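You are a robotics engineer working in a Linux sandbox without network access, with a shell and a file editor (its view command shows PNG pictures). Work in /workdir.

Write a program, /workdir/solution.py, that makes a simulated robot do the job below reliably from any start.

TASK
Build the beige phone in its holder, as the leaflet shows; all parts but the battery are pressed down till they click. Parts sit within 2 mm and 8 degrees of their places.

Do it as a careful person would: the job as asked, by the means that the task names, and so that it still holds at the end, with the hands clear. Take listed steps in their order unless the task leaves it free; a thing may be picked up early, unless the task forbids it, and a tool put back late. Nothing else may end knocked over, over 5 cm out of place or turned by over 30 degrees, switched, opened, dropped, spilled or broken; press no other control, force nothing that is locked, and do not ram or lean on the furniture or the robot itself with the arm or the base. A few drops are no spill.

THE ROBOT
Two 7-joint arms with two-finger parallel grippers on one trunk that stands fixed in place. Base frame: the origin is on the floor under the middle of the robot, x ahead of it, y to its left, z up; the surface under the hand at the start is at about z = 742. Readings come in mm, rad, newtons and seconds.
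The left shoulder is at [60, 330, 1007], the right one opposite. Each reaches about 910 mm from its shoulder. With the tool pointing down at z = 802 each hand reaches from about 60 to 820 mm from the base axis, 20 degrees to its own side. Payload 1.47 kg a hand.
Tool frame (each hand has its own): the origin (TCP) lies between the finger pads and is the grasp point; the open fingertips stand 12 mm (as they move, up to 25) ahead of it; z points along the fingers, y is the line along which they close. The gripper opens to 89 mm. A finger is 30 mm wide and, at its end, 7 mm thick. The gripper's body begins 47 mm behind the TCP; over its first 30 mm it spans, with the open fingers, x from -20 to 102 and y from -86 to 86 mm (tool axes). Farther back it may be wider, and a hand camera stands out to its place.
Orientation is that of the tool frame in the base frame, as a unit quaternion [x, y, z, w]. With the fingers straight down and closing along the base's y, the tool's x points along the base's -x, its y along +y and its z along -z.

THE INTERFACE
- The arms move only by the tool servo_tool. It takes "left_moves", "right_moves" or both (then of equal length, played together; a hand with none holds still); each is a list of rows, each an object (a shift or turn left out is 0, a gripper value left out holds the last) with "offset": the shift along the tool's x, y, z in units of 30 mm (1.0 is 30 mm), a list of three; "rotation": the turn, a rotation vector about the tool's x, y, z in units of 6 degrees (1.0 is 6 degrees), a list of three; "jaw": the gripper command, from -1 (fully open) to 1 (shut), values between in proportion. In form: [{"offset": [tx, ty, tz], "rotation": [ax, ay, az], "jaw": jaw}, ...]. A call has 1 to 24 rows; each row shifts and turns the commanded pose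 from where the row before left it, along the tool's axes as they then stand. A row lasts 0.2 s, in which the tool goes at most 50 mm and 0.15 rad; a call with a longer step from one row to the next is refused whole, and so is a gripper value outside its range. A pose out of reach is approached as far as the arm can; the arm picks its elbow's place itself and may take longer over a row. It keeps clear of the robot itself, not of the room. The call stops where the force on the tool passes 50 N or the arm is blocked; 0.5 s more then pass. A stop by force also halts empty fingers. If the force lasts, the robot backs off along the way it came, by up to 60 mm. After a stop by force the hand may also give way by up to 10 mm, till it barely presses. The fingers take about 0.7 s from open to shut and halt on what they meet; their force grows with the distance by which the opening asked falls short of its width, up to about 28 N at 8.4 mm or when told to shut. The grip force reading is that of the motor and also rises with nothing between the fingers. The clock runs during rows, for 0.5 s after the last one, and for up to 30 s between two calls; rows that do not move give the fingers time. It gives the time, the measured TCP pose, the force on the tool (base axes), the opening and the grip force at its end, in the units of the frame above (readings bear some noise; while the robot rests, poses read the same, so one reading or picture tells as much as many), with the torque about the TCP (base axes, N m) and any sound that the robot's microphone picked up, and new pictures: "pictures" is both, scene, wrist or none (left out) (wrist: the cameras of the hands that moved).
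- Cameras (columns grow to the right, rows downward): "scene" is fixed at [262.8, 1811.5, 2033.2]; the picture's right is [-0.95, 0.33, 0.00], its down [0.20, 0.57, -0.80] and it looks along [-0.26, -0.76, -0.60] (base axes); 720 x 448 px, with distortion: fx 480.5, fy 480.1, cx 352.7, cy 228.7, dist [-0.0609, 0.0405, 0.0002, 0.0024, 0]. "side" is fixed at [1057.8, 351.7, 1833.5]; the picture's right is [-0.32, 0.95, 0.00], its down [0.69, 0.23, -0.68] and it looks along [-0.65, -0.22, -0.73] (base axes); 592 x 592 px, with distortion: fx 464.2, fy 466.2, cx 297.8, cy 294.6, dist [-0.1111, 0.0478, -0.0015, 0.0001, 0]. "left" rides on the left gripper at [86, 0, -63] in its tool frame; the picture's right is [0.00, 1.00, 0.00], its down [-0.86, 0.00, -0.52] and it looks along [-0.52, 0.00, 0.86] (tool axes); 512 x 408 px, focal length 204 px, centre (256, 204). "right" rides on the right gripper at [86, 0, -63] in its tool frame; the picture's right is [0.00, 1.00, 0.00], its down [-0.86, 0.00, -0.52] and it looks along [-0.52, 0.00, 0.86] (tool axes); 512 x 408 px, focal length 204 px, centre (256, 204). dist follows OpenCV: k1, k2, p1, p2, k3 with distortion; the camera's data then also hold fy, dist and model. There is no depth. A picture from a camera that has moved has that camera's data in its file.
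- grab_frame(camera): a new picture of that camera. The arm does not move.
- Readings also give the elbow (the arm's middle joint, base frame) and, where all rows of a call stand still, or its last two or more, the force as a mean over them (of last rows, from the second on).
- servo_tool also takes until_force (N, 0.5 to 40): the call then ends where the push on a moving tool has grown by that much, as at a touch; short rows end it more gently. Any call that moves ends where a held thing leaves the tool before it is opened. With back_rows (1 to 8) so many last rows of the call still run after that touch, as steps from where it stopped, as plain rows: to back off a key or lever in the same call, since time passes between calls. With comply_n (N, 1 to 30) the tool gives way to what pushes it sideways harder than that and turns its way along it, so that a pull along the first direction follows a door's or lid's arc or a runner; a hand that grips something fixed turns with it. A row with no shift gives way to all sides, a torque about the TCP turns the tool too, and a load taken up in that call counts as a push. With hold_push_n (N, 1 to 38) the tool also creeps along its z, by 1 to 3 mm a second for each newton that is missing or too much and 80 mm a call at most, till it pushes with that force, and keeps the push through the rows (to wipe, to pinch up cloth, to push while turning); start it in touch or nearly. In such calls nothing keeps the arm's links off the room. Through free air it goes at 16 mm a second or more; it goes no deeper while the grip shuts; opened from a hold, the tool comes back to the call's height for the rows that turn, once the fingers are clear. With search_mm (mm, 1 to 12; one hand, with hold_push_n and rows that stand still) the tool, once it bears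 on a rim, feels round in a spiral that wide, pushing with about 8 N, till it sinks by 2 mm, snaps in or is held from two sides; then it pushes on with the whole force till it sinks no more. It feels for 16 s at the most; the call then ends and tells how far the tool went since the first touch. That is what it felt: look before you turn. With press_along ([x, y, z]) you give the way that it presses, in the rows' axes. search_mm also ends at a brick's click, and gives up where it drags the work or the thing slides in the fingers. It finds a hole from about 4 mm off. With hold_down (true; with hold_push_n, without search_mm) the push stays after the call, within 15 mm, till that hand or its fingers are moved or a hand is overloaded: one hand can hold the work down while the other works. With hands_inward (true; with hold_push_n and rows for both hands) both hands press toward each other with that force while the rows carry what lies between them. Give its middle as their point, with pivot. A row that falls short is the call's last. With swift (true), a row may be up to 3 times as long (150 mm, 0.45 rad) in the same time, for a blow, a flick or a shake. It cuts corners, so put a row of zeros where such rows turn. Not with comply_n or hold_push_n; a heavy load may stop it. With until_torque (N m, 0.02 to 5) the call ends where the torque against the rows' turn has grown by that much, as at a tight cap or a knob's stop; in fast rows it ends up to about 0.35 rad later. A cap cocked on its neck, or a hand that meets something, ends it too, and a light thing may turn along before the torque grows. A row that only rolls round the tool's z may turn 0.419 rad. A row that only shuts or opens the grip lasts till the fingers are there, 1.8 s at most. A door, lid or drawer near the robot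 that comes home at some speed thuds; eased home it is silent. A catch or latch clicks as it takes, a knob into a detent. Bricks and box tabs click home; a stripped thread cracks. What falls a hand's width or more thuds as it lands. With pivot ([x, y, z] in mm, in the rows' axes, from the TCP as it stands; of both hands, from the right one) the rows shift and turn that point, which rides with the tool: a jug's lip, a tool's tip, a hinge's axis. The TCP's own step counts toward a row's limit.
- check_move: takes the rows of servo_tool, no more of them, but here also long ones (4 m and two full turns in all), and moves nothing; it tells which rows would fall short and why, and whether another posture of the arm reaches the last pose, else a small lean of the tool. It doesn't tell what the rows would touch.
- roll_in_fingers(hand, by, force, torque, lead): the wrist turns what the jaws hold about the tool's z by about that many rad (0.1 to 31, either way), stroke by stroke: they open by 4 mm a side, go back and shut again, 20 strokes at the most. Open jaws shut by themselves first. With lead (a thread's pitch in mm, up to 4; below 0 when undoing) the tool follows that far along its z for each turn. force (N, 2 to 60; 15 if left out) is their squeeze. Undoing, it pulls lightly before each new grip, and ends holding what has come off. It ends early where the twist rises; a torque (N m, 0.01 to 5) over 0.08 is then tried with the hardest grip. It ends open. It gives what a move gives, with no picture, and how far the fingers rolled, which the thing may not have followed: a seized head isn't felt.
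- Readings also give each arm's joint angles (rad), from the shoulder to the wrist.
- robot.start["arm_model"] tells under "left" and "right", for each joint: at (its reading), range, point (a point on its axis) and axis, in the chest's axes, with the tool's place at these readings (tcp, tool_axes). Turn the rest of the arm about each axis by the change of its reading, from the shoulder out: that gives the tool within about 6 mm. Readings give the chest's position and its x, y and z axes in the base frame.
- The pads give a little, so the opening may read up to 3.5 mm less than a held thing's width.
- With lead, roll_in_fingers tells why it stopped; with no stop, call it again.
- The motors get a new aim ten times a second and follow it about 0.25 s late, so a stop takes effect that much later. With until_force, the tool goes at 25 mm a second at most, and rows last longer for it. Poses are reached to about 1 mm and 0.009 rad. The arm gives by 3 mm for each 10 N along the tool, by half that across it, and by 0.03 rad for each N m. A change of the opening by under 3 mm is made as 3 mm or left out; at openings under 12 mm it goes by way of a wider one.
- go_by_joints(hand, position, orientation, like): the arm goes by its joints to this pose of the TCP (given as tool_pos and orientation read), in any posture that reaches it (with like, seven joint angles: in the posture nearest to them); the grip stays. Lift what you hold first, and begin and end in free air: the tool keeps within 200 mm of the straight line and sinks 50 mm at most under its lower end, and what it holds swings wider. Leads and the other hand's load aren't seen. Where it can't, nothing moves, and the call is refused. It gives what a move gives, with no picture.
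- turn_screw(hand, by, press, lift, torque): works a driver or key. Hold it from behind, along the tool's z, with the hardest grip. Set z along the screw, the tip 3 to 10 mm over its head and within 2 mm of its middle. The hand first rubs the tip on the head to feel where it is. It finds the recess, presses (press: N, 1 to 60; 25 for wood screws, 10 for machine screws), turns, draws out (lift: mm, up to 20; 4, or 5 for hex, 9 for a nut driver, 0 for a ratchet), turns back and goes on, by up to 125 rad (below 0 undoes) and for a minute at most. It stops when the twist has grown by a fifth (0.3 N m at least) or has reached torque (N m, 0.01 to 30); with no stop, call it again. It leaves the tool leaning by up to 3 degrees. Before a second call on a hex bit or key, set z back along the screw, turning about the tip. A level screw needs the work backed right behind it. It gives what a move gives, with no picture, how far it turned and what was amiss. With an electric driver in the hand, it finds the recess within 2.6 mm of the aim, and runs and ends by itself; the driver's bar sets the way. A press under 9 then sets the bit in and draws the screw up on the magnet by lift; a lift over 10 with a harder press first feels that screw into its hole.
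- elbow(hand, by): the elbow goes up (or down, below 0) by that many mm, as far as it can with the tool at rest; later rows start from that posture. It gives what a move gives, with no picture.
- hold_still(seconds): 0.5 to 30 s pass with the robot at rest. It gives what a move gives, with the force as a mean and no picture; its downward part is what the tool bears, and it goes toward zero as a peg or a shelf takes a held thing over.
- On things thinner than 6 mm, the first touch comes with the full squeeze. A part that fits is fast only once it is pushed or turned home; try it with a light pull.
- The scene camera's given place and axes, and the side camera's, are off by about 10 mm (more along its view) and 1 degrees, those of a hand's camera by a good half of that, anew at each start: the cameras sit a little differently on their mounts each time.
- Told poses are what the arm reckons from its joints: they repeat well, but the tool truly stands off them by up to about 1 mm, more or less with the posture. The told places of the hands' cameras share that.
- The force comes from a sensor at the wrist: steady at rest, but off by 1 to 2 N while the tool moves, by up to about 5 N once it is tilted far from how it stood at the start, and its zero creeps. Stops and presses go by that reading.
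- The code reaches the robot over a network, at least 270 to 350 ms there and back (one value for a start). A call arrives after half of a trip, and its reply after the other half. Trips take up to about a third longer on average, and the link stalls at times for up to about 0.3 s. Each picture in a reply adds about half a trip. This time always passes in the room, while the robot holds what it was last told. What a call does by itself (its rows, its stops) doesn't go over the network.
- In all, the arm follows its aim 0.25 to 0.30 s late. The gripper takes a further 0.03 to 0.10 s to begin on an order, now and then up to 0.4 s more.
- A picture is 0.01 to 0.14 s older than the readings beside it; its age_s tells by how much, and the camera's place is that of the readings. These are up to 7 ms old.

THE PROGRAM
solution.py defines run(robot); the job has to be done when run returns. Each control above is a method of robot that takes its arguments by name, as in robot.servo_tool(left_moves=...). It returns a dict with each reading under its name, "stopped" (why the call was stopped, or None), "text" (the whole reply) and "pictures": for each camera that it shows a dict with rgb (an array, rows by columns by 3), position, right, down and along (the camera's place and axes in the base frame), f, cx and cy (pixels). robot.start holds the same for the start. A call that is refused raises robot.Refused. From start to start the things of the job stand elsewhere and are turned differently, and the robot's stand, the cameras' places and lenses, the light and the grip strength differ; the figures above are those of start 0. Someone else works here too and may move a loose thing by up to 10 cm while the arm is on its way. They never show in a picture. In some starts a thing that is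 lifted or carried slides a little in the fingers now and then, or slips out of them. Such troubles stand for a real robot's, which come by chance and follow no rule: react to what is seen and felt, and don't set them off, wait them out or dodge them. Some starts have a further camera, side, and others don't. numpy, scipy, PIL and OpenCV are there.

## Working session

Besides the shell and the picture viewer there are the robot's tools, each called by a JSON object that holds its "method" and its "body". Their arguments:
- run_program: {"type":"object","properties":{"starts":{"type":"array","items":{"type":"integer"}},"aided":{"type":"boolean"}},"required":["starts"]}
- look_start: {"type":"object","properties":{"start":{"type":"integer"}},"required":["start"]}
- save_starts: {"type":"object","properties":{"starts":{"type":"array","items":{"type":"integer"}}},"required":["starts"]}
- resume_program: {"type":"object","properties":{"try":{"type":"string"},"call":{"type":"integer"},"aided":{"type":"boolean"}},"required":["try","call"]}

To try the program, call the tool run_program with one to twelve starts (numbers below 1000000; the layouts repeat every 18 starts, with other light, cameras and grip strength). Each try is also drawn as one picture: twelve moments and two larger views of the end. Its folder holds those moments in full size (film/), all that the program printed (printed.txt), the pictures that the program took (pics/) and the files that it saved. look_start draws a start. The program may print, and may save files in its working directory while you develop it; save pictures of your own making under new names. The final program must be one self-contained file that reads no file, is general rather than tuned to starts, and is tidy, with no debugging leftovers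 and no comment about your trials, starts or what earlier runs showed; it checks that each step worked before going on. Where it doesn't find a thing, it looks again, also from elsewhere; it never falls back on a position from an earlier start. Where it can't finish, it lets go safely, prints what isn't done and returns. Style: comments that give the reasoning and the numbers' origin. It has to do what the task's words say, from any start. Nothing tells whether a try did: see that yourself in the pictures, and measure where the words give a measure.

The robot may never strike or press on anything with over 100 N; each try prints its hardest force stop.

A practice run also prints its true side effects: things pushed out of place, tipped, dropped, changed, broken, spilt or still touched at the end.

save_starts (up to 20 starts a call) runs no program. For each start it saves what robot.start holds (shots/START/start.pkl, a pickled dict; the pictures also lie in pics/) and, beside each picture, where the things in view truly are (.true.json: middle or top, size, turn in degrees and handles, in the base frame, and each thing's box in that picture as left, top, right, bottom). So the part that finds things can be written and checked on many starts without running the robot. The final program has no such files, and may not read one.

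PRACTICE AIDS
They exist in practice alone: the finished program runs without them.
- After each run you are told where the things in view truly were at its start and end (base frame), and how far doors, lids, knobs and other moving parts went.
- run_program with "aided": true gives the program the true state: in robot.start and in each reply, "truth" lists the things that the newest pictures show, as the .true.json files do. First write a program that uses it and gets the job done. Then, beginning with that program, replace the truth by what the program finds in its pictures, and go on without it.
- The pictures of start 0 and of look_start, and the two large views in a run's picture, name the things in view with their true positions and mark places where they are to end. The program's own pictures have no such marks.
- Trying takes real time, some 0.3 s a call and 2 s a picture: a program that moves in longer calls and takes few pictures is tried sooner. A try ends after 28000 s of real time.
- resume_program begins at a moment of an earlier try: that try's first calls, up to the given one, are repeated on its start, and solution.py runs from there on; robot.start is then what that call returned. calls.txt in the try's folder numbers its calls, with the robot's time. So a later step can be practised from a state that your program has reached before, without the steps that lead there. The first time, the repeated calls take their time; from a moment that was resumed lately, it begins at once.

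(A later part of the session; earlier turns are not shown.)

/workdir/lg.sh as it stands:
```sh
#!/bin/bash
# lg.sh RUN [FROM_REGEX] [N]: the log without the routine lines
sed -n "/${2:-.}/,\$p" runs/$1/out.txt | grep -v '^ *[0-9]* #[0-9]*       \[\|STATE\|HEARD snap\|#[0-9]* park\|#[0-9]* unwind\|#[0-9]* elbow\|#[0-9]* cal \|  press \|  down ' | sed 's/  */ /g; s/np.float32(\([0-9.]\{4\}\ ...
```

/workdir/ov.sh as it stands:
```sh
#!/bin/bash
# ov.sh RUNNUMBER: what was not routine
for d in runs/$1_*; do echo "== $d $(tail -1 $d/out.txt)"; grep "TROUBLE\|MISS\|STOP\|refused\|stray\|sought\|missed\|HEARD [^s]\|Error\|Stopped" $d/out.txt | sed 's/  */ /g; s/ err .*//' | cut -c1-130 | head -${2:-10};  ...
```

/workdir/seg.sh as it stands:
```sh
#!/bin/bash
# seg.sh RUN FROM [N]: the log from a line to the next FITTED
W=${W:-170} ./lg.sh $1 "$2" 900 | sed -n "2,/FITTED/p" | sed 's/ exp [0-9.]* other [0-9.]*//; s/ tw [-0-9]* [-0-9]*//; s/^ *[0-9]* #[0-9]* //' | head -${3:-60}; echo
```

{"method": "run_program", "body": {"starts": [108,122,123,124,125,138,127,128]}}

```text
start 108: the program ran to its end; ended at 1953 s after 950 calls; force stops 0; side effects: none; picture: runs/032_start108/film.png
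truly, at the start (base frame, mm): new battery middle [667.0, -7.0, 752.0], turned -135.0 degrees; new main board middle [420.0, -141.0, 744.0], turned -147.0 degrees; port board middle [379.0, -113.0, 744.0], turned -146.0 degrees; earpiece middle [425.0, 46.0, 745.0], turned -134.0 degrees; front camera middle [428.0, 4.0, 745.0], turned 138.0 degrees; main camera middle [497.0, -86.0, 746.0], turned 157.0 degrees; wide camera middle [374.0, 46.0, 745.0], turned 168.0 degrees; headphone socket middle [357.0, -11.0, 752.0], turned -135.0 degrees; speaker box middle [390.0, 128.0, 745.0], turned -124.0 degrees; flex cable middle [530.0, 88.0, 745.0], turned -138.0 degrees; upper cover middle [545.0, 277.0, 745.0], turned -28.0 degrees; lower cover middle [298.0, -83.0, 747.0], turned -74.0 degrees; back shell middle [674.0, 104.0, 751.0], turned 45.0 degrees; camera window middle [432.0, 108.0, 749.0], turned -135.0 degrees; leaflet middle [760.0, -214.0, 873.0], turned -122.0 degrees; charger board middle [689.0, 315.0, 757.0], turned -135.0 degrees
truly, at the end (base frame, mm): new battery middle [519.0, -9.0, 768.0], turned -135.0 degrees; new main board middle [552.0, -56.0, 768.0], turned -136.0 degrees; port board middle [480.0, 26.0, 768.0], turned -135.0 degrees; main camera middle [589.0, -47.0, 769.0], turned -135.0 degrees; speaker box middle [466.0, 9.0, 768.0], turned -136.0 degrees; flex cable middle [516.0, -12.0, 770.0], turned -136.0 degrees; upper cover middle [557.0, -61.0, 770.0], turned -135.0 degrees; lower cover middle [482.0, 27.0, 770.0], turned -135.0 degrees; back shell middle [527.0, -18.0, 775.0], turned -135.0 degrees; camera window middle [581.0, -40.0, 776.0], turned 46.0 degrees; charger board middle [689.0, 315.0, 757.0], turned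 -135.0 degrees
left: [] 1953

start 122: the program ran to its end; ended at 1470 s after 712 calls; force stops 0; side effects: none; picture: runs/032_start122/film.png
truly, at the start (base frame, mm): new battery middle [701.0, -44.0, 752.0], turned -131.0 degrees; new main board middle [532.0, -276.0, 744.0], turned -111.0 degrees; port board middle [541.0, -145.0, 744.0], turned -124.0 degrees; earpiece middle [474.0, -102.0, 745.0], turned -136.0 degrees; main camera middle [663.0, -107.0, 748.0], turned 172.0 degrees; wide camera middle [427.0, -255.0, 745.0], turned -129.0 degrees; headphone socket middle [440.0, -89.0, 752.0], turned -147.0 degrees; speaker box middle [400.0, 56.0, 745.0], turned -160.0 degrees; flex cable middle [593.0, 36.0, 747.0], turned 81.0 degrees; upper cover middle [792.0, 72.0, 745.0], turned -165.0 degrees; lower cover middle [671.0, -136.0, 743.0], turned -82.0 degrees; back shell middle [654.0, 161.0, 751.0], turned 137.0 degrees; camera window middle [469.0, 65.0, 748.0], turned -124.0 degrees; leaflet middle [808.0, -220.0, 873.0], turned -139.0 degrees
truly, at the end (base frame, mm): new battery middle [554.0, -45.0, 768.0], turned -135.0 degrees; new main board middle [588.0, -92.0, 768.0], turned -135.0 degrees; flex cable middle [551.0, -48.0, 770.0], turned 44.0 degrees; upper cover middle [593.0, -96.0, 770.0], turned -135.0 degrees; lower cover middle [518.0, -8.0, 770.0], turned -134.0 degrees; back shell middle [562.0, -53.0, 775.0], turned -135.0 degrees; camera window middle [617.0, -76.0, 776.0], turned -135.0 degrees
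left: [] 1469

start 123: the program ran to its end; ended at 1908 s after 924 calls; force stops 0; side effects: none; picture: runs/032_start123/film.png
truly, at the start (base frame, mm): new battery middle [803.0, 67.0, 752.0], turned -135.0 degrees; new main board middle [548.0, -116.0, 744.0], turned -129.0 degrees; port board middle [716.0, -93.0, 744.0], turned -115.0 degrees; earpiece middle [533.0, -20.0, 745.0], turned -139.0 degrees; main camera middle [631.0, -25.0, 746.0], turned 136.0 degrees; wide camera middle [553.0, 61.0, 745.0], turned 88.0 degrees; headphone socket middle [499.0, 60.0, 752.0], turned -135.0 degrees; vibration motor middle [388.0, 65.0, 744.0], turned -158.0 degrees; speaker box middle [481.0, 106.0, 745.0], turned -140.0 degrees; flex cable middle [715.0, 127.0, 745.0], turned 55.0 degrees; upper cover middle [465.0, 6.0, 746.0], turned -43.0 degrees; lower cover middle [644.0, 289.0, 743.0], turned -73.0 degrees; back shell middle [851.0, 144.0, 751.0], turned 48.0 degrees; camera window middle [620.0, 205.0, 747.0], turned -115.0 degrees
truly, at the end (base frame, mm): new battery middle [660.0, 61.0, 768.0], turned -135.0 degrees; new main board middle [694.0, 14.0, 768.0], turned -135.0 degrees; flex cable middle [657.0, 58.0, 770.0], turned 44.0 degrees; upper cover middle [699.0, 10.0, 770.0], turned -136.0 degrees; lower cover middle [624.0, 98.0, 770.0], turned -135.0 degrees; back shell middle [668.0, 53.0, 775.0], turned -135.0 degrees; camera window middle [723.0, 30.0, 776.0], turned -135.0 degrees
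left: [] 1908

start 124: the program ran to its end; ended at 1350 s after 676 calls; force stops 0; side effects: none; picture: runs/032_start124/film.png
truly, at the start (base frame, mm): new battery middle [738.0, -73.0, 752.0], turned -138.0 degrees; new main board middle [446.0, -223.0, 748.0], turned -123.0 degrees; port board middle [606.0, -228.0, 744.0], turned -116.0 degrees; earpiece middle [521.0, -130.0, 745.0], turned -139.0 degrees; front camera middle [451.0, -15.0, 745.0], turned -11.0 degrees; main camera middle [516.0, -326.0, 746.0], turned -96.0 degrees; wide camera middle [612.0, -274.0, 745.0], turned -121.0 degrees; headphone socket middle [428.0, -81.0, 752.0], turned -135.0 degrees; vibration motor middle [431.0, -119.0, 744.0], turned -101.0 degrees; speaker box middle [470.0, -106.0, 745.0], turned -125.0 degrees; flex cable middle [669.0, 49.0, 745.0], turned -137.0 degrees; upper cover middle [577.0, 124.0, 746.0], turned -38.0 degrees; lower cover middle [505.0, -79.0, 747.0], turned -59.0 degrees; back shell middle [798.0, 45.0, 751.0], turned -145.0 degrees; camera window middle [507.0, 31.0, 749.0], turned -118.0 degrees; charger board middle [760.0, 244.0, 757.0], turned -135.0 degrees
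truly, at the end (base frame, mm): new battery middle [589.0, -80.0, 768.0], turned -135.0 degrees; new main board middle [623.0, -127.0, 768.0], turned -135.0 degrees; flex cable middle [587.0, -83.0, 770.0], turned -134.0 degrees; upper cover middle [628.0, -132.0, 770.0], turned -134.0 degrees; lower cover middle [553.0, -44.0, 770.0], turned -135.0 degrees; back shell middle [598.0, -88.0, 775.0], turned -135.0 degrees; camera window middle [652.0, -111.0, 776.0], turned -134.0 degrees
left: [] 1350

start 125: the program ran to its end; ended at 1448 s after 697 calls; force stops 0; side effects: none; picture: runs/032_start125/film.png
truly, at the start (base frame, mm): new battery middle [737.0, 70.0, 752.0], turned -131.0 degrees; new main board middle [405.0, -87.0, 744.0], turned -138.0 degrees; port board middle [463.0, -69.0, 744.0], turned -141.0 degrees; earpiece middle [600.0, -69.0, 745.0], turned -142.0 degrees; main camera middle [537.0, -7.0, 746.0], turned -77.0 degrees; wide camera middle [429.0, -18.0, 745.0], turned 74.0 degrees; headphone socket middle [428.0, 60.0, 752.0], turned -135.0 degrees; speaker box middle [460.0, 9.0, 748.0], turned -149.0 degrees; flex cable middle [447.0, 99.0, 745.0], turned -138.0 degrees; upper cover middle [635.0, 242.0, 745.0], turned -132.0 degrees; lower cover middle [680.0, 291.0, 743.0], turned -18.0 degrees; back shell middle [772.0, 185.0, 751.0], turned -139.0 degrees; camera window middle [501.0, 178.0, 749.0], turned -135.0 degrees; leaflet middle [782.0, -118.0, 873.0], turned -136.0 degrees
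truly, at the end (base frame, mm): new battery middle [590.0, 61.0, 768.0], turned -135.0 degrees; upper cover middle [628.0, 10.0, 770.0], turned -135.0 degrees; lower cover middle [553.0, 98.0, 770.0], turned -134.0 degrees; back shell middle [598.0, 53.0, 775.0], turned -135.0 degrees; camera window middle [652.0, 30.0, 776.0], turned -135.0 degrees
left: [] 1448

start 138: the program ran to its end; ended at 1343 s after 683 calls; force stops 0; side effects: none; picture: runs/032_start138/film.png
truly, at the start (base frame, mm): new battery middle [666.0, 119.0, 752.0], turned -96.0 degrees; new main board middle [599.0, -204.0, 749.0], turned -97.0 degrees; port board middle [636.0, -70.0, 744.0], turned -80.0 degrees; earpiece middle [586.0, -135.0, 745.0], turned -83.0 degrees; main camera middle [417.0, 107.0, 749.0], turned 75.0 degrees; wide camera middle [489.0, -71.0, 745.0], turned -68.0 degrees; headphone socket middle [460.0, -105.0, 752.0], turned -90.0 degrees; vibration motor middle [393.0, -76.0, 744.0], turned -155.0 degrees; speaker box middle [418.0, -3.0, 745.0], turned -102.0 degrees; flex cable middle [522.0, 119.0, 747.0], turned -118.0 degrees; upper cover middle [401.0, 269.0, 745.0], turned -121.0 degrees; lower cover middle [419.0, 140.0, 747.0], turned -68.0 degrees; back shell middle [601.0, 215.0, 751.0], turned -90.0 degrees; camera window middle [429.0, 41.0, 751.0], turned -102.0 degrees; charger board middle [465.0, 360.0, 757.0], turned -90.0 degrees; contact frame middle [555.0, 360.0, 748.0], turned -90.0 degrees
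truly, at the end (base frame, mm): new battery middle [573.0, 10.0, 768.0], turned -90.0 degrees; new main board middle [631.0, 0.0, 768.0], turned -90.0 degrees; port board middle [522.0, 8.0, 768.0], turned -90.0 degrees; main camera middle [650.0, 33.0, 769.0], turned 90.0 degrees; speaker box middle [523.0, -14.0, 768.0], turned -89.0 degrees; flex cable middle [574.0, 6.0, 770.0], turned -85.0 degrees; upper cover middle [637.0, 1.0, 770.0], turned -91.0 degrees; lower cover middle [522.0, 10.0, 770.0], turned -90.0 degrees; back shell middle [585.0, 10.0, 775.0], turned -90.0 degrees; camera window middle [639.0, 32.0, 776.0], turned -90.0 degrees; dust stopper middle [460.0, 460.0, 750.0], turned -90.0 degrees; charger board middle [465.0, 360.0, 757.0], turned -90.0 degrees; dust stopper middle [460.0, 520.0, 750.0], turned -90.0 degrees; contact frame middle [555.0, 360.0, 748.0], turned -90.0 degrees; lithium cell middle [560.0, 595.0, 774.0], turned 110.0 degrees; cell carrier middle [600.0, 490.0, 754.0], turned -90.0 degrees
left: [] 1343

start 127: the program ran to its end; ended at 1405 s after 678 calls; force stops 0; side effects: none; picture: runs/032_start127/film.png
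truly, at the start (base frame, mm): new battery middle [804.0, 142.0, 752.0], turned -146.0 degrees; new main board middle [528.0, -36.0, 749.0], turned -104.0 degrees; port board middle [710.0, -48.0, 744.0], turned -150.0 degrees; earpiece middle [619.0, 67.0, 745.0], turned -134.0 degrees; main camera middle [417.0, 58.0, 746.0], turned -2.0 degrees; wide camera middle [467.0, 148.0, 745.0], turned 106.0 degrees; headphone socket middle [498.0, 131.0, 752.0], turned -135.0 degrees; speaker box middle [524.0, 80.0, 745.0], turned -128.0 degrees; flex cable middle [897.0, 262.0, 745.0], turned 36.0 degrees; upper cover middle [713.0, 426.0, 745.0], turned 112.0 degrees; lower cover middle [548.0, 165.0, 743.0], turned -142.0 degrees; back shell middle [774.0, 320.0, 751.0], turned -31.0 degrees; camera window middle [574.0, 263.0, 751.0], turned -138.0 degrees
truly, at the end (base frame, mm): new battery middle [660.0, 132.0, 768.0], turned -135.0 degrees; flex cable middle [657.0, 129.0, 770.0], turned 45.0 degrees; upper cover middle [699.0, 80.0, 770.0], turned -135.0 degrees; lower cover middle [624.0, 168.0, 770.0], turned -134.0 degrees; back shell middle [668.0, 124.0, 775.0], turned -135.0 degrees; camera window middle [723.0, 101.0, 776.0], turned -136.0 degrees
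left: [] 1405

start 128: the program ran to its end; ended at 1420 s after 705 calls; force stops 0; side effects: none; picture: runs/032_start128/film.png
truly, at the start (base frame, mm): new battery middle [772.0, -35.0, 752.0], turned -136.0 degrees; new main board middle [460.0, -151.0, 751.0], turned -156.0 degrees; port board middle [645.0, -195.0, 744.0], turned -143.0 degrees; main camera middle [372.0, -78.0, 746.0], turned 55.0 degrees; wide camera middle [448.0, -214.0, 745.0], turned -15.0 degrees; headphone socket middle [463.0, -46.0, 752.0], turned -135.0 degrees; speaker box middle [486.0, 74.0, 745.0], turned -135.0 degrees; flex cable middle [663.0, 36.0, 745.0], turned -138.0 degrees; upper cover middle [675.0, 255.0, 745.0], turned -71.0 degrees; lower cover middle [854.0, 54.0, 743.0], turned 58.0 degrees; back shell middle [772.0, 105.0, 751.0], turned -47.0 degrees; camera window middle [561.0, 83.0, 748.0], turned -169.0 degrees
truly, at the end (base frame, mm): new battery middle [625.0, -45.0, 768.0], turned -135.0 degrees; flex cable middle [622.0, -48.0, 770.0], turned -136.0 degrees; upper cover middle [663.0, -96.0, 770.0], turned -135.0 degrees; lower cover middle [588.0, -8.0, 770.0], turned -135.0 degrees; back shell middle [633.0, -53.0, 775.0], turned -135.0 degrees; camera window middle [687.0, -75.0, 776.0], turned -135.0 degrees
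left: [] 1420
```

```bash
cd /workdir; ./ov.sh 032 14; grep -l "=== FLIP" runs/032_*/out.txt
```

```text
== runs/032_start108   1953 #950 END cpu 147.98
 177 #86 missed camera window [-37.5 -52. 8.8] 0 t0 score 0.2 
 1063 #532 TROUBLE the fingers met something over the lower cover
 1065 #533 MISS left [-41.6 9.3 11.2] 65.1 [ 88.6 45.4 -5.5 95.5 -49.7 84.1 144.4] 111.76 199.94 [180. 0. -0.]
 1089 #542 MISS left [ 0.8 -0.5 3.2] 0.44 [ 88.5 48.4 -4.9 93.9 -50.7 85.3 145.9] 118.85 118.89 [169.1 66. -0. ]
 1102 #547 MISS left [-0.6 0.3 4.4] 0.39 [ 85.5 48. -1.2 94.1 -53.1 86.6 146.7] 118.85 118.89 [169.1 66. -0. ]
 1115 #552 MISS left [-0. 0.3 5.5] 0.2 [ 84.6 47.9 -0.1 93.9 -53.5 87.2 147.1] 118.85 118.89 [169.1 66. -0. ]
 1120 #554 TROUBLE the left arm does not reach its goal
 1145 #563 MISS left [-0.2 0.4 4.8] 0.46 [112.2 54.5 -35. 96.2 -30.4 73.1 133.8] 118.65 119.78 [168.8 66. -0. ]
 1158 #568 MISS left [-0.4 0.9 4.5] 0.42 [ 85.1 48. -0.7 94. -53.6 86.9 146.9] 118.65 119.78 [168.8 66. -0. ]
 1177 #577 TROUBLE the fingers met something over the lower cover
 1179 #578 MISS left [-41.6 8.1 9.4] 63.37 [ 83.5 44.4 0.5 96. -52.1 85.1 145.7] 111.74 199.85 [180. 0. -0.]
 1203 #587 MISS left [ 0.5 -1.1 4.1] 0.15 [ 88.3 47.9 -4.6 94.4 -50.8 85.1 145.8] 118.76 119.4 [168.9 66. -0. ]
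 1217 #592 MISS left [-0. 0.6 3.5] 0.15 [ 85.2 48. -0.9 93.9 -53. 86.6 146.6] 118.76 119.4 [168.9 66. -0. ]
 1230 #597 MISS left [-0.1 -0.9 3.6] 0.31 [ 84.5 48.1 0.2 93.9 -53.7 87.4 147.3] 118.76 119.4 [168.9 66. -0. ]
moves:  8 lowercover 5 camerawindow ; presses: 
== runs/032_start122   1469 #712 END cpu 104.87
 440 #194 TROUBLE the fingers did not close on the front camera as they should
 1041 #495 STOP stopped in row 1 (left hand): the held thing left the tool; the commanded pose is now the measured one
 1043 #497 TROUBLE the fingers did not close on the flex cable as they should
 1234 #590 stray [ 1.4 -0.1 0. ]
moves:  2 frontcamera 2 maincamera 2 flexcable 2 camerawindow ; presses: 
== runs/032_start123   1908 #924 END cpu 155.74
 393 #176 TROUBLE the fingers met something over the port board
 1175 #561 sought Search vibration motor [-29.9 68.5 35.8] 138 t123 score 1.5 
 1184 #565 sought Search vibration motor [-20.7 -60.4 32.6] 11 t90 score 1.0 
 1193 #570 sought Search vibration motor [-22. -82.8 8.1] -16 t0 score 0.6 
 1292 #624 sought ChangeSearch vibration motor [-21. 92.5 7.7] 12 t0 score 0.4 
 1322 #631 sought Search vibration motor [ 189.4 -204.7 0. ] -142 t26 score 2.5 
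moves:  8 portboard 2 vibrationmotor 2 camerawindow ; presses: 
== runs/032_start124   1350 #676 END cpu 97.22
 1264 #633 STOP stopped in row 3 (right hand): the held thing left the tool; the commanded pose is now the measured one
 1264 #633 TROUBLE the camera window slipped out of the fingers
moves:  3 camerawindow ; presses: 
== runs/032_start125   1448 #697 END cpu 105.92
 947 #454 STOP stopped in row 5 (left hand): the held thing left the tool; the commanded pose is now the measured one
 947 #454 TROUBLE the battery slipped out of the fingers
moves:  2 speakerbox 2 batteryleft 2 lowercover 2 camerawindow ; presses: 
== runs/032_start127   1405 #678 END cpu 103.33
moves:  2 portboard 2 mainboard 2 flexcable ; presses: 
== runs/032_start128   1420 #705 END cpu 99.37
 1338 #662 STOP stopped in row 1 (right hand): the held thing left the tool; the commanded pose is now the measured one
 1341 #664 TROUBLE the fingers did not close on the camera window as they should
moves:  2 lowercover 3 camerawindow ; presses: 
== runs/032_start138   1343 #683 END cpu 99.91
 548 #267 sought Search wide camera [ 139.2 -102.4 0.3] 24 t0 score 6.4 
moves:  2 mainboard 2 maincamera ; presses: 
runs/032_start108/out.txt
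runs/032_start122/out.txt
runs/032_start123/out.txt
```

```bash
cd /workdir; W=160 ./seg.sh 032_start108 "=== FLIP lower" 70 | grep -v "direct\|others"; W=150 ./seg.sh 032_start123 "=== FLIP port" 50 | grep -v "direct\|others"
```

```text
close lower cover [207.4 -115. 1.] 61 t7 score 7.0
MOVE lower cover left cost 8.8 w 52 pick [143. 61. 10.] put [80. -36. -0.] tip [-0. 0. 15.3] goal [204.4 -113.5 14.9] 102
grip lower cover miss [-0.1 -0.4 -0.] width 51.9 / 52
touch off [203.9 -51.3 -11.2] spare 3.21 depth 4.0
=== GO ON
close lower cover [206.9 -98.4 5.7] -11 t180 score 6.2 mark [4.85, 6.22]
close lower cover [206.7 -98.3 5.7] -11 t180 score 7.1 mark [7.12, 5.37]
MOVE lower cover left cost 6.98 w 1 pick [169. 66. -0.] put [-0. -39. -0.] tip [-0.6 -11.5 -8.7] goal [193.5 -95. 23.6] 75
TROUBLE the fingers met something over the lower cover
SHORT left [-41.6 9.3 1.5] 65.1 [88.6 45.4 -5.5 95.5 -49.7 84.1 144.4]
MISS left [-41.6 9.3 11.2] 65.1 [88.6 45.4 -5.5 95.5 -49.7 84.1 144.4] 111.76 199.94 [180. 0. -0.]
close lower cover [206.7 -98.2 5.7] -11 t180 score 7.3 mark [7.28, 5.55]
MOVE lower cover left cost 7.98 w 1 pick [169. 66. -0.] put [-0. -39. -0.] tip [-0.6 -11.5 -8.7] goal [193.5 -95. 23.6] 75
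MISS left [0.8 -0.5 3.2] 0.44 [88.5 48.4 -4.9 93.9 -50.7 85.3 145.9] 118.85 118.89 [169.1 66. -0.]
MISS left [-0.6 0.3 4.4] 0.39 [85.5 48. -1.2 94.1 -53.1 86.6 146.7] 118.85 118.89 [169.1 66. -0.]
MISS left [-0. 0.3 5.5] 0.2 [84.6 47.9 -0.1 93.9 -53.5 87.2 147.1] 118.85 118.89 [169.1 66. -0.]
TROUBLE the left arm does not reach its goal
close lower cover [206.6 -98.1 5.7] -11 t180 score 7.3 mark [7.32, 5.62]
MOVE lower cover left cost 8.98 w 1 pick [169. 66. -0.] put [-0. -39. -0.] tip [-0.6 -11.5 -8.7] goal [193.5 -95. 23.6] 75
MISS left [-0.2 0.4 4.8] 0.46 [112.2 54.5 -35. 96.2 -30.4 73.1 133.8] 118.65 119.78 [168.8 66. -0.]
MISS left [-0.4 0.9 4.5] 0.42 [85.1 48. -0.7 94. -53.6 86.9 146.9] 118.65 119.78 [168.8 66. -0.]
TROUBLE the fingers met something over the lower cover
SHORT left [-41.6 8.1 -0.3] 63.37 [83.5 44.4 0.5 96. -52.1 85.1 145.7]
MISS left [-41.6 8.1 9.4] 63.37 [83.5 44.4 0.5 96. -52.1 85.1 145.7] 111.74 199.85 [180. 0. -0.]
close lower cover [206.7 -98.3 5.9] -11 t180 score 7.2 mark [7.16, 4.95]
MOVE lower cover left cost 9.96 w 1 pick [169. 66. -0.] put [-0. -39. -0.] tip [-0.6 -11.5 -8.7] goal [193.5 -95. 23.6] 75
MISS left [0.5 -1.1 4.1] 0.15 [88.3 47.9 -4.6 94.4 -50.8 85.1 145.8] 118.76 119.4 [168.9 66. -0.]
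MISS left [-0. 0.6 3.5] 0.15 [85.2 48. -0.9 93.9 -53. 86.6 146.6] 118.76 119.4 [168.9 66. -0.]
MISS left [-0.1 -0.9 3.6] 0.31 [84.5 48.1 0.2 93.9 -53.7 87.4 147.3] 118.76 119.4 [168.9 66. -0.]
TROUBLE the left arm does not reach its goal
close lower cover [207. -97.9 5.7] -11 t180 score 7.4 mark [7.42, 5.89]
MOVE lower cover left cost 9.22 w 1 pick [144. -0. -0.] put [0. -0. -0.] tip [0. -11.5 5.] goal [175. -95. 6.] 180
grip lower cover miss [0.2 -0.2 -1.] width 0.8 / 1
touch off [175.4 -32.8 -20.] spare 3.5 depth 4.0
close lower cover [173.9 -93.5 5.7] 180 t180 score 7.5 mark [7.48, 5.63]
MOVE lower cover left cost 11.0 w 1 pick [-0. 66. -0.] put [-0. -39. -0.] tip [-1.2 -11.5 -10.1] goal [163.5 -95. 23.6] 75
grip lower cover miss [0.3 0.3 -0.2] width 0.8 / 1
touch off [163.7 -33. -0.8] spare 5.05 depth 4.0
close lower cover [178.4 -93.3 -2.] 3 t12 score 7.4 mark [7.43, 7.67]
close lower cover [178.4 -93.4 -2.3] 4 t10 score 7.3 mark [7.33, 7.72]
MOVE lower cover left cost 5.72 w 52 pick [94. -1. -0.] put [90. 9. -0.] tip [0. 0.2 4.] goal [0. -62.4 25.5] 0
grip lower cover miss [-0.3 -0.2 0.] width 51.9 / 52
touch off [-0.1 0.1 1.4] spare -0.32 depth -1.77
close lower cover [0.1 -62.2 25.3] 0 t0 score 2.7 mark [2.71, 2.81]
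FITTED lower cover 

close port board [69. 138. 0.3] 20 t0 score 5.8
MOVE port board right cost 1.83 w 24 pick [-70. 0. -0.] put [-100. 0. -0.] tip [-0. -12.8 0.] goal [145. 115. 0.] 0
grip port board miss [-0.1 0.5 0.3] width 24.0 / 24
touch off [143.2 178.2 -24.4] spare 4.46 depth 4.0
close port board [145.3 114.5 0.2] -10 t0 score 5.8 mark [5.78, 3.31]
MOVE port board right cost 10.6 w 24 pick [80. 66. -0.] put [60. -36. -0.] tip [0. -1.3 13.4] goal [173.8 -37. 11.1] 102
grip port board miss [0.1 -0.1 -0.6] width 24.0 / 24
touch off [173. 25.9 -15.1] spare 2.85 depth 4.0
=== GO ON
close port board [177.3 -31.9 4.2] -30 t180 score 3.7 exp -0.2 other 1.6 mark [1.64, 3.72]
MOVE port board right cost 9.22 w 24 pick [-95. -0. -0.] put [180. -0. -0.] tip [-0. -8.3 4.] goal [160. -5. 4.] 180
grip port board miss [-0.2 -0.2 0.5] width 28.8 / 24
touch off [157.8 58.3 -20.3] spare 4.71 depth 4.0
close port board [160.8 -8.8 4.3] 68 t180 score 4.8 mark [4.8, 2.2]
MOVE port board right cost 12.1 w 24 pick [158. -0. -0.] put [-160. -0. -0.] tip [0. -5.3 4.] goal [175. -35. 4.] 180
grip port board miss [-0.6 -0. 0.] width 24.0 / 24
touch off [172.6 28.3 -20.7] spare 4.3 depth 4.0
close port board [175.2 -34.1 4.3] 109 t180 score 4.8 mark [4.8, 2.37]
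MOVE port board left cost 10.07 w 24 pick [19. 66. -0.] put [-20. -36. -0.] tip [0. -0.9 -9.2] goal [177.2 -20.8 10.7] 78
TROUBLE the fingers met something over the port board
close port board [175.3 -33.9 4.1] -71 t180 score 3.4 mark [3.44, 1.62]
MOVE port board left cost 15.15 w 24 pick [19. -0. -0.] put [0. -0. -0.] tip [0. -5.3 4.] goal [160. -5. 4.] 180
grip port board miss [0.2 0.1 0.] width 24.0 / 24
touch off [158. 57.6 -20.4] spare 4.63 depth 4.0
close port board [159.9 -6.3 4.3] -90 t180 score 3.7 mark [3.66, 1.71]
MOVE port board left cost 10.74 w 24 pick [180. 66. -0.] put [-20. -36. -0.] tip [0. -0.9 -9.2] goal [162.2 -5.8 10.7] 78
grip port board miss [0.5 0.1 -0.1] width 24.0 / 24
touch off [160.4 57.1 -14.7] spare 3.51 depth 4.0
close port board [163.7 -4.4 0.1] 75 t0 score 5.0 mark [5.01, 2.68]
MOVE port board left cost 2.0 w 24 pick [165. 0. -0.] put [90. 0. -0.] tip [0. -5.3 0.] goal [1.5 -63. 25.] 0
grip port board miss [-0.3 -0.2 -0.4] width 24.0 / 24
touch off [-0.4 0.2 -0.1] spare 3.92 depth 4.0
close port board [1.7 -62.8 25.1] 0 t0 score 2.8 mark [2.76, 0.17]
FITTED port board 
```

```bash
cd /workdir; W=150 ./seg.sh 032_start123 "FITTED headphone" 40 | grep -v "direct\|others\|survey [^v]"; W=150 ./seg.sh 032_start108 "FITTED headphone" 40 | grep -v "direct\|others\|survey [^v]"; W=150 ./seg.sh 032_start108 "FITTED back" 40 | grep -v "direct\|others\|survey [^v]"; grep -n "=== " runs/032_start122/out.txt
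```

```text
close vibration motor [-161.5 -6.3 4.2] -29 t180 score 1.0 mark [0.3, 0.11]
close back shell [-194.5 65.6 -0.3] -177 t0 score 7.0
close back shell [-194.5 65.6 -0.3] -177 t0 score 7.1
MOVE back shell left cost 6.51 w 72 pick [93. 36. -0.] put [-140. 36. -0.] tip [0. -0.4 8.8] goal [-200. -125. 0.] 0
grip back shell miss [0.3 -0.4 -0.2] width 72.0 / 72
touch off [-199.6 -125.1 -18.4] spare 10.6 depth 4.0
close vibration motor [-151.7 -13.6 3.9] -127 t90 score -3.0 exp -3.0 other -inf
sought Search vibration motor [-29.9 68.5 35.8] 138 t123 score 1.5 
close vibration motor [-40.5 70. 29.1] -39 t90 score 0.1
sought Search vibration motor [-20.7 -60.4 32.6] 11 t90 score 1.0 
close vibration motor [-22.6 -85.1 12.8] 130 t180 score 0.2 exp -0.8 other 0.2 mark [0.3, 0.02]
sought Search vibration motor [-22. -82.8 8.1] -16 t0 score 0.6 
close vibration motor [-39.6 -77.6 12.8] -150 t180 score 1.1 mark [0.3, 0.05]
survey vibration motor [189.4 -204.6 0.1] -19 t26 score 2.5 
sought ChangeSearch vibration motor [-21. 92.5 7.7] 12 t0 score 0.4 
SHORT left [-0.6 1.3 3.3] 0.28 [23. 63.5 3.8 51.3 -0.6 50.4 -10.7]
close vibration motor [-24.8 90. 12.2] -47 t180 score 0.1 mark [0.14, 0.3]
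sought Search vibration motor [189.4 -204.7 0.] -142 t26 score 2.5 
close vibration motor [189.7 -204.9 0.2] -164 t21 score 2.4 mark [0.92, 0.3]
MOVE vibration motor left cost 4.14 w 9 pick [78. 0. 1.] put [140. -21. -0.] tip [5.9 10.2 4.9] goal [190. -185. 0.5] 0
grip vibration motor miss [-0. -0.1 0.4] width 8.8 / 9
touch off [218.3 -125.5 -24.] spare 4.48 depth 4.0
close vibration motor [189.7 -184.5 0.3] -57 t0 score 4.8 mark [0.55, 0.3]
MOVE vibration motor left cost 0.85 w 9 pick [33. 0. -0.] put [180. 0. -0.] tip [0. 10.5 0.] goal [-27.9 -59.5 25.1] 0
grip vibration motor miss [-0.9 0.1 0.] width 9.2 / 9
touch off [-0.2 -0. 0.3] spare 4.16 depth 4.0
close vibration motor [-27.6 -59.3 25.2] 100 t0 score 1.4 mark [1.15, 0.3]
FITTED vibration motor 

close vibration motor [191.5 142.3 -0.] 37 t0 score 5.4 mark [0.65, 0.3]
MOVE vibration motor right cost 0.85 w 9 pick [-113. -0. -0.] put [180. 0. -0.] tip [-9.1 -5.3 -0.] goal [-27.9 -59.5 25.1] 0
grip vibration motor miss [-0. 0.3 -0.4] width 8.8 / 9
touch off [0.9 0. -0.2] spare 3.62 depth 4.0
close vibration motor [-27.8 -59.3 24.7] 3 t0 score 1.2 mark [0.73, 0.3]
FITTED vibration motor 

=== FLIP camera window
missed camera window [40.6 5.2 9.7] -1 t0 score 0.1 
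sought ChangeSearch camera window [-48.3 31.9 17.6] -171 t75 score 0.3 
close camera window [-39.1 34.3 18.2] 16 t90 score 0.0
sought Search camera window [-22.5 -155.3 6.] 0 t41 score 1.8 
close camera window [-22.1 -155.3 6.6] 0 t44 score 4.8
MOVE camera window left cost 1.19 w 38 pick [-180. -10. 1.] put [20. 66. -0.] tip [-2. 0. -6.5] goal [11.3 -154.5 9.2] 120
grip camera window miss [0. -0.7 -0.2] width 37.7 / 38
touch off [34.2 -210. -23.7] spare 5.16 depth 4.0
=== GO ON
close camera window [6.2 -157.3 0.6] -161 t1 score 2.6 exp -0.2 other 2.6 mark [2.63, 2.85]
MOVE camera window left cost 1.55 w 38 pick [19. -2. 0.] put [-0. -3. -0.] tip [0.1 0. -0.2] goal [-23. 54.9 34.] 0
grip camera window miss [0. -0.1 0.3] width 35.6 / 38
STOP stopped in row 3 (left hand): the held thing left the tool; the commanded pose is now the measured one
touch off [0.1 0. 0.9] spare 0.18 depth -0.75
close camera window [-29.9 54.9 26.] 180 t0 score 0.0 mark [0.05, 0.07]
TROUBLE there is no way to grip the camera window
close camera window [-37.3 36.6 7.7] 0 t0 score 0.0 mark [0.04, 0.05]
sought Search camera window [3.9 -153.1 0.3] -161 t0 score 1.0 
close camera window [3.9 -152.6 2.6] 19 t180 score 5.6 mark [4.5, 5.64]
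MOVE camera window left cost 10.18 w 38 pick [19. -0. -0.] put [120. -0. -0.] tip [-0. 0. 2.8] goal [25. -185. 2.8] 180
grip camera window miss [0. -0.3 -0.] width 37.7 / 38
touch off [47.8 -240. -30.4] spare 4.83 depth 4.0
close camera window [24.3 -185.2 2.3] 120 t180 score 5.8 mark [5.77, 4.68]
MOVE camera window left cost 12.66 w 19 pick [30. 66. -0.] put [80. -36. -0.] tip [0. 5. -11.2] goal [85.3 -168.4 18.6] 78
grip camera window miss [0.5 -0.2 0.3] width 18.8 / 19
touch off [108.7 -222.7 -14.3] spare 4.97 depth 4.0
close camera window [88.3 -153.3 0.] -10 t0 score 5.3 mark [5.32, 4.04]
close camera window [88.2 -153.4 0.1] -10 t0 score 5.8 mark [5.76, 4.45]
MOVE camera window right cost 3.04 w 38 pick [170. 0. -0.] put [180. 0. -0.] tip [-1.5 0. -0.2] goal [-23. 54.9 34.] 0
grip camera window miss [0. 0.3 -0.5] width 37.9 / 38
touch off [0. -0.1 0.] spare 1.03 depth 1.02
close camera window [-23.1 54.8 33.5] 1 t6 score 5.4 mark [5.4, 4.31]
FITTED camera window 

251:  1105 #532 === FLIP lower cover
254:  1116 #538 === GO ON
```

```bash
cd /workdir && ls && wc -l src/*.py && cat mk.sh
```

```text
__pycache__
d9.py
data.py
data2.py
dev.py
dl.py
e1.py
e2.py
e3.py
e4.py
e5.py
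e6.py
ed.py
exp1.py
exp2.py
exp3.py
exp4.py
exp5.py
exp_bias.py
exp_common.py
exp_drag.py
exp_flip.py
exp_inj.py
exp_key.py
exp_pop.py
exp_survey.py
explib.py
fake.py
lg.sh
mk.sh
old
ov.sh
pics
resume.txt
rnd.py
runs
seg.sh
sheet.py
shots
show_truth.py
solution.py
src
src_024
src_029
src_030
start0
t1.py
t10.py
t11.py
t12.py
t13.py
t14.py
t15.py
t16.py
t17.py
t18.py
t19.py
t2.py
t20.py
t21.py
t22.py
t23.py
t24.py
t25.py
t26.py
t27.py
t28.py
t3.py
t30.py
t31.py
t32.py
t33.py
t34.py
t35.py
t36.py
t37.py
t4.py
t40.py
t41.py
t42.py
t43.py
t44.py
t45.py
t46.py
t47.py
t5.py
t50.py
t51.py
t52.py
t53.py
t54.py
t6.py
t60.py
t61.py
t7.py
t70.py
t71.py
t72.py
t73.py
t74.py
t75.py
t76.py
t77.py
t8.py
t9.py
unused.py
v
   176 src/a_geom.py
   186 src/b_arm.py
   207 src/d_models.py
   189 src/e_vision.py
   115 src/e_zparts.py
   232 src/f_search.py
   128 src/f_zframe.py
   384 src/g_plan.py
   532 src/h_job.py
  2149 total
#!/bin/bash
# mk.sh FILES: development build. mk.sh with no files: final build without the #D lines.
cd /workdir
if [ $# -eq 0 ]; then cat src/[a-y]_*.py | grep -v '#D$' > solution.py; else cat src/[a-y]_*.py "$@" > solution.py; fi
python3 -m py_compile solution.py && wc -l solution.py
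```

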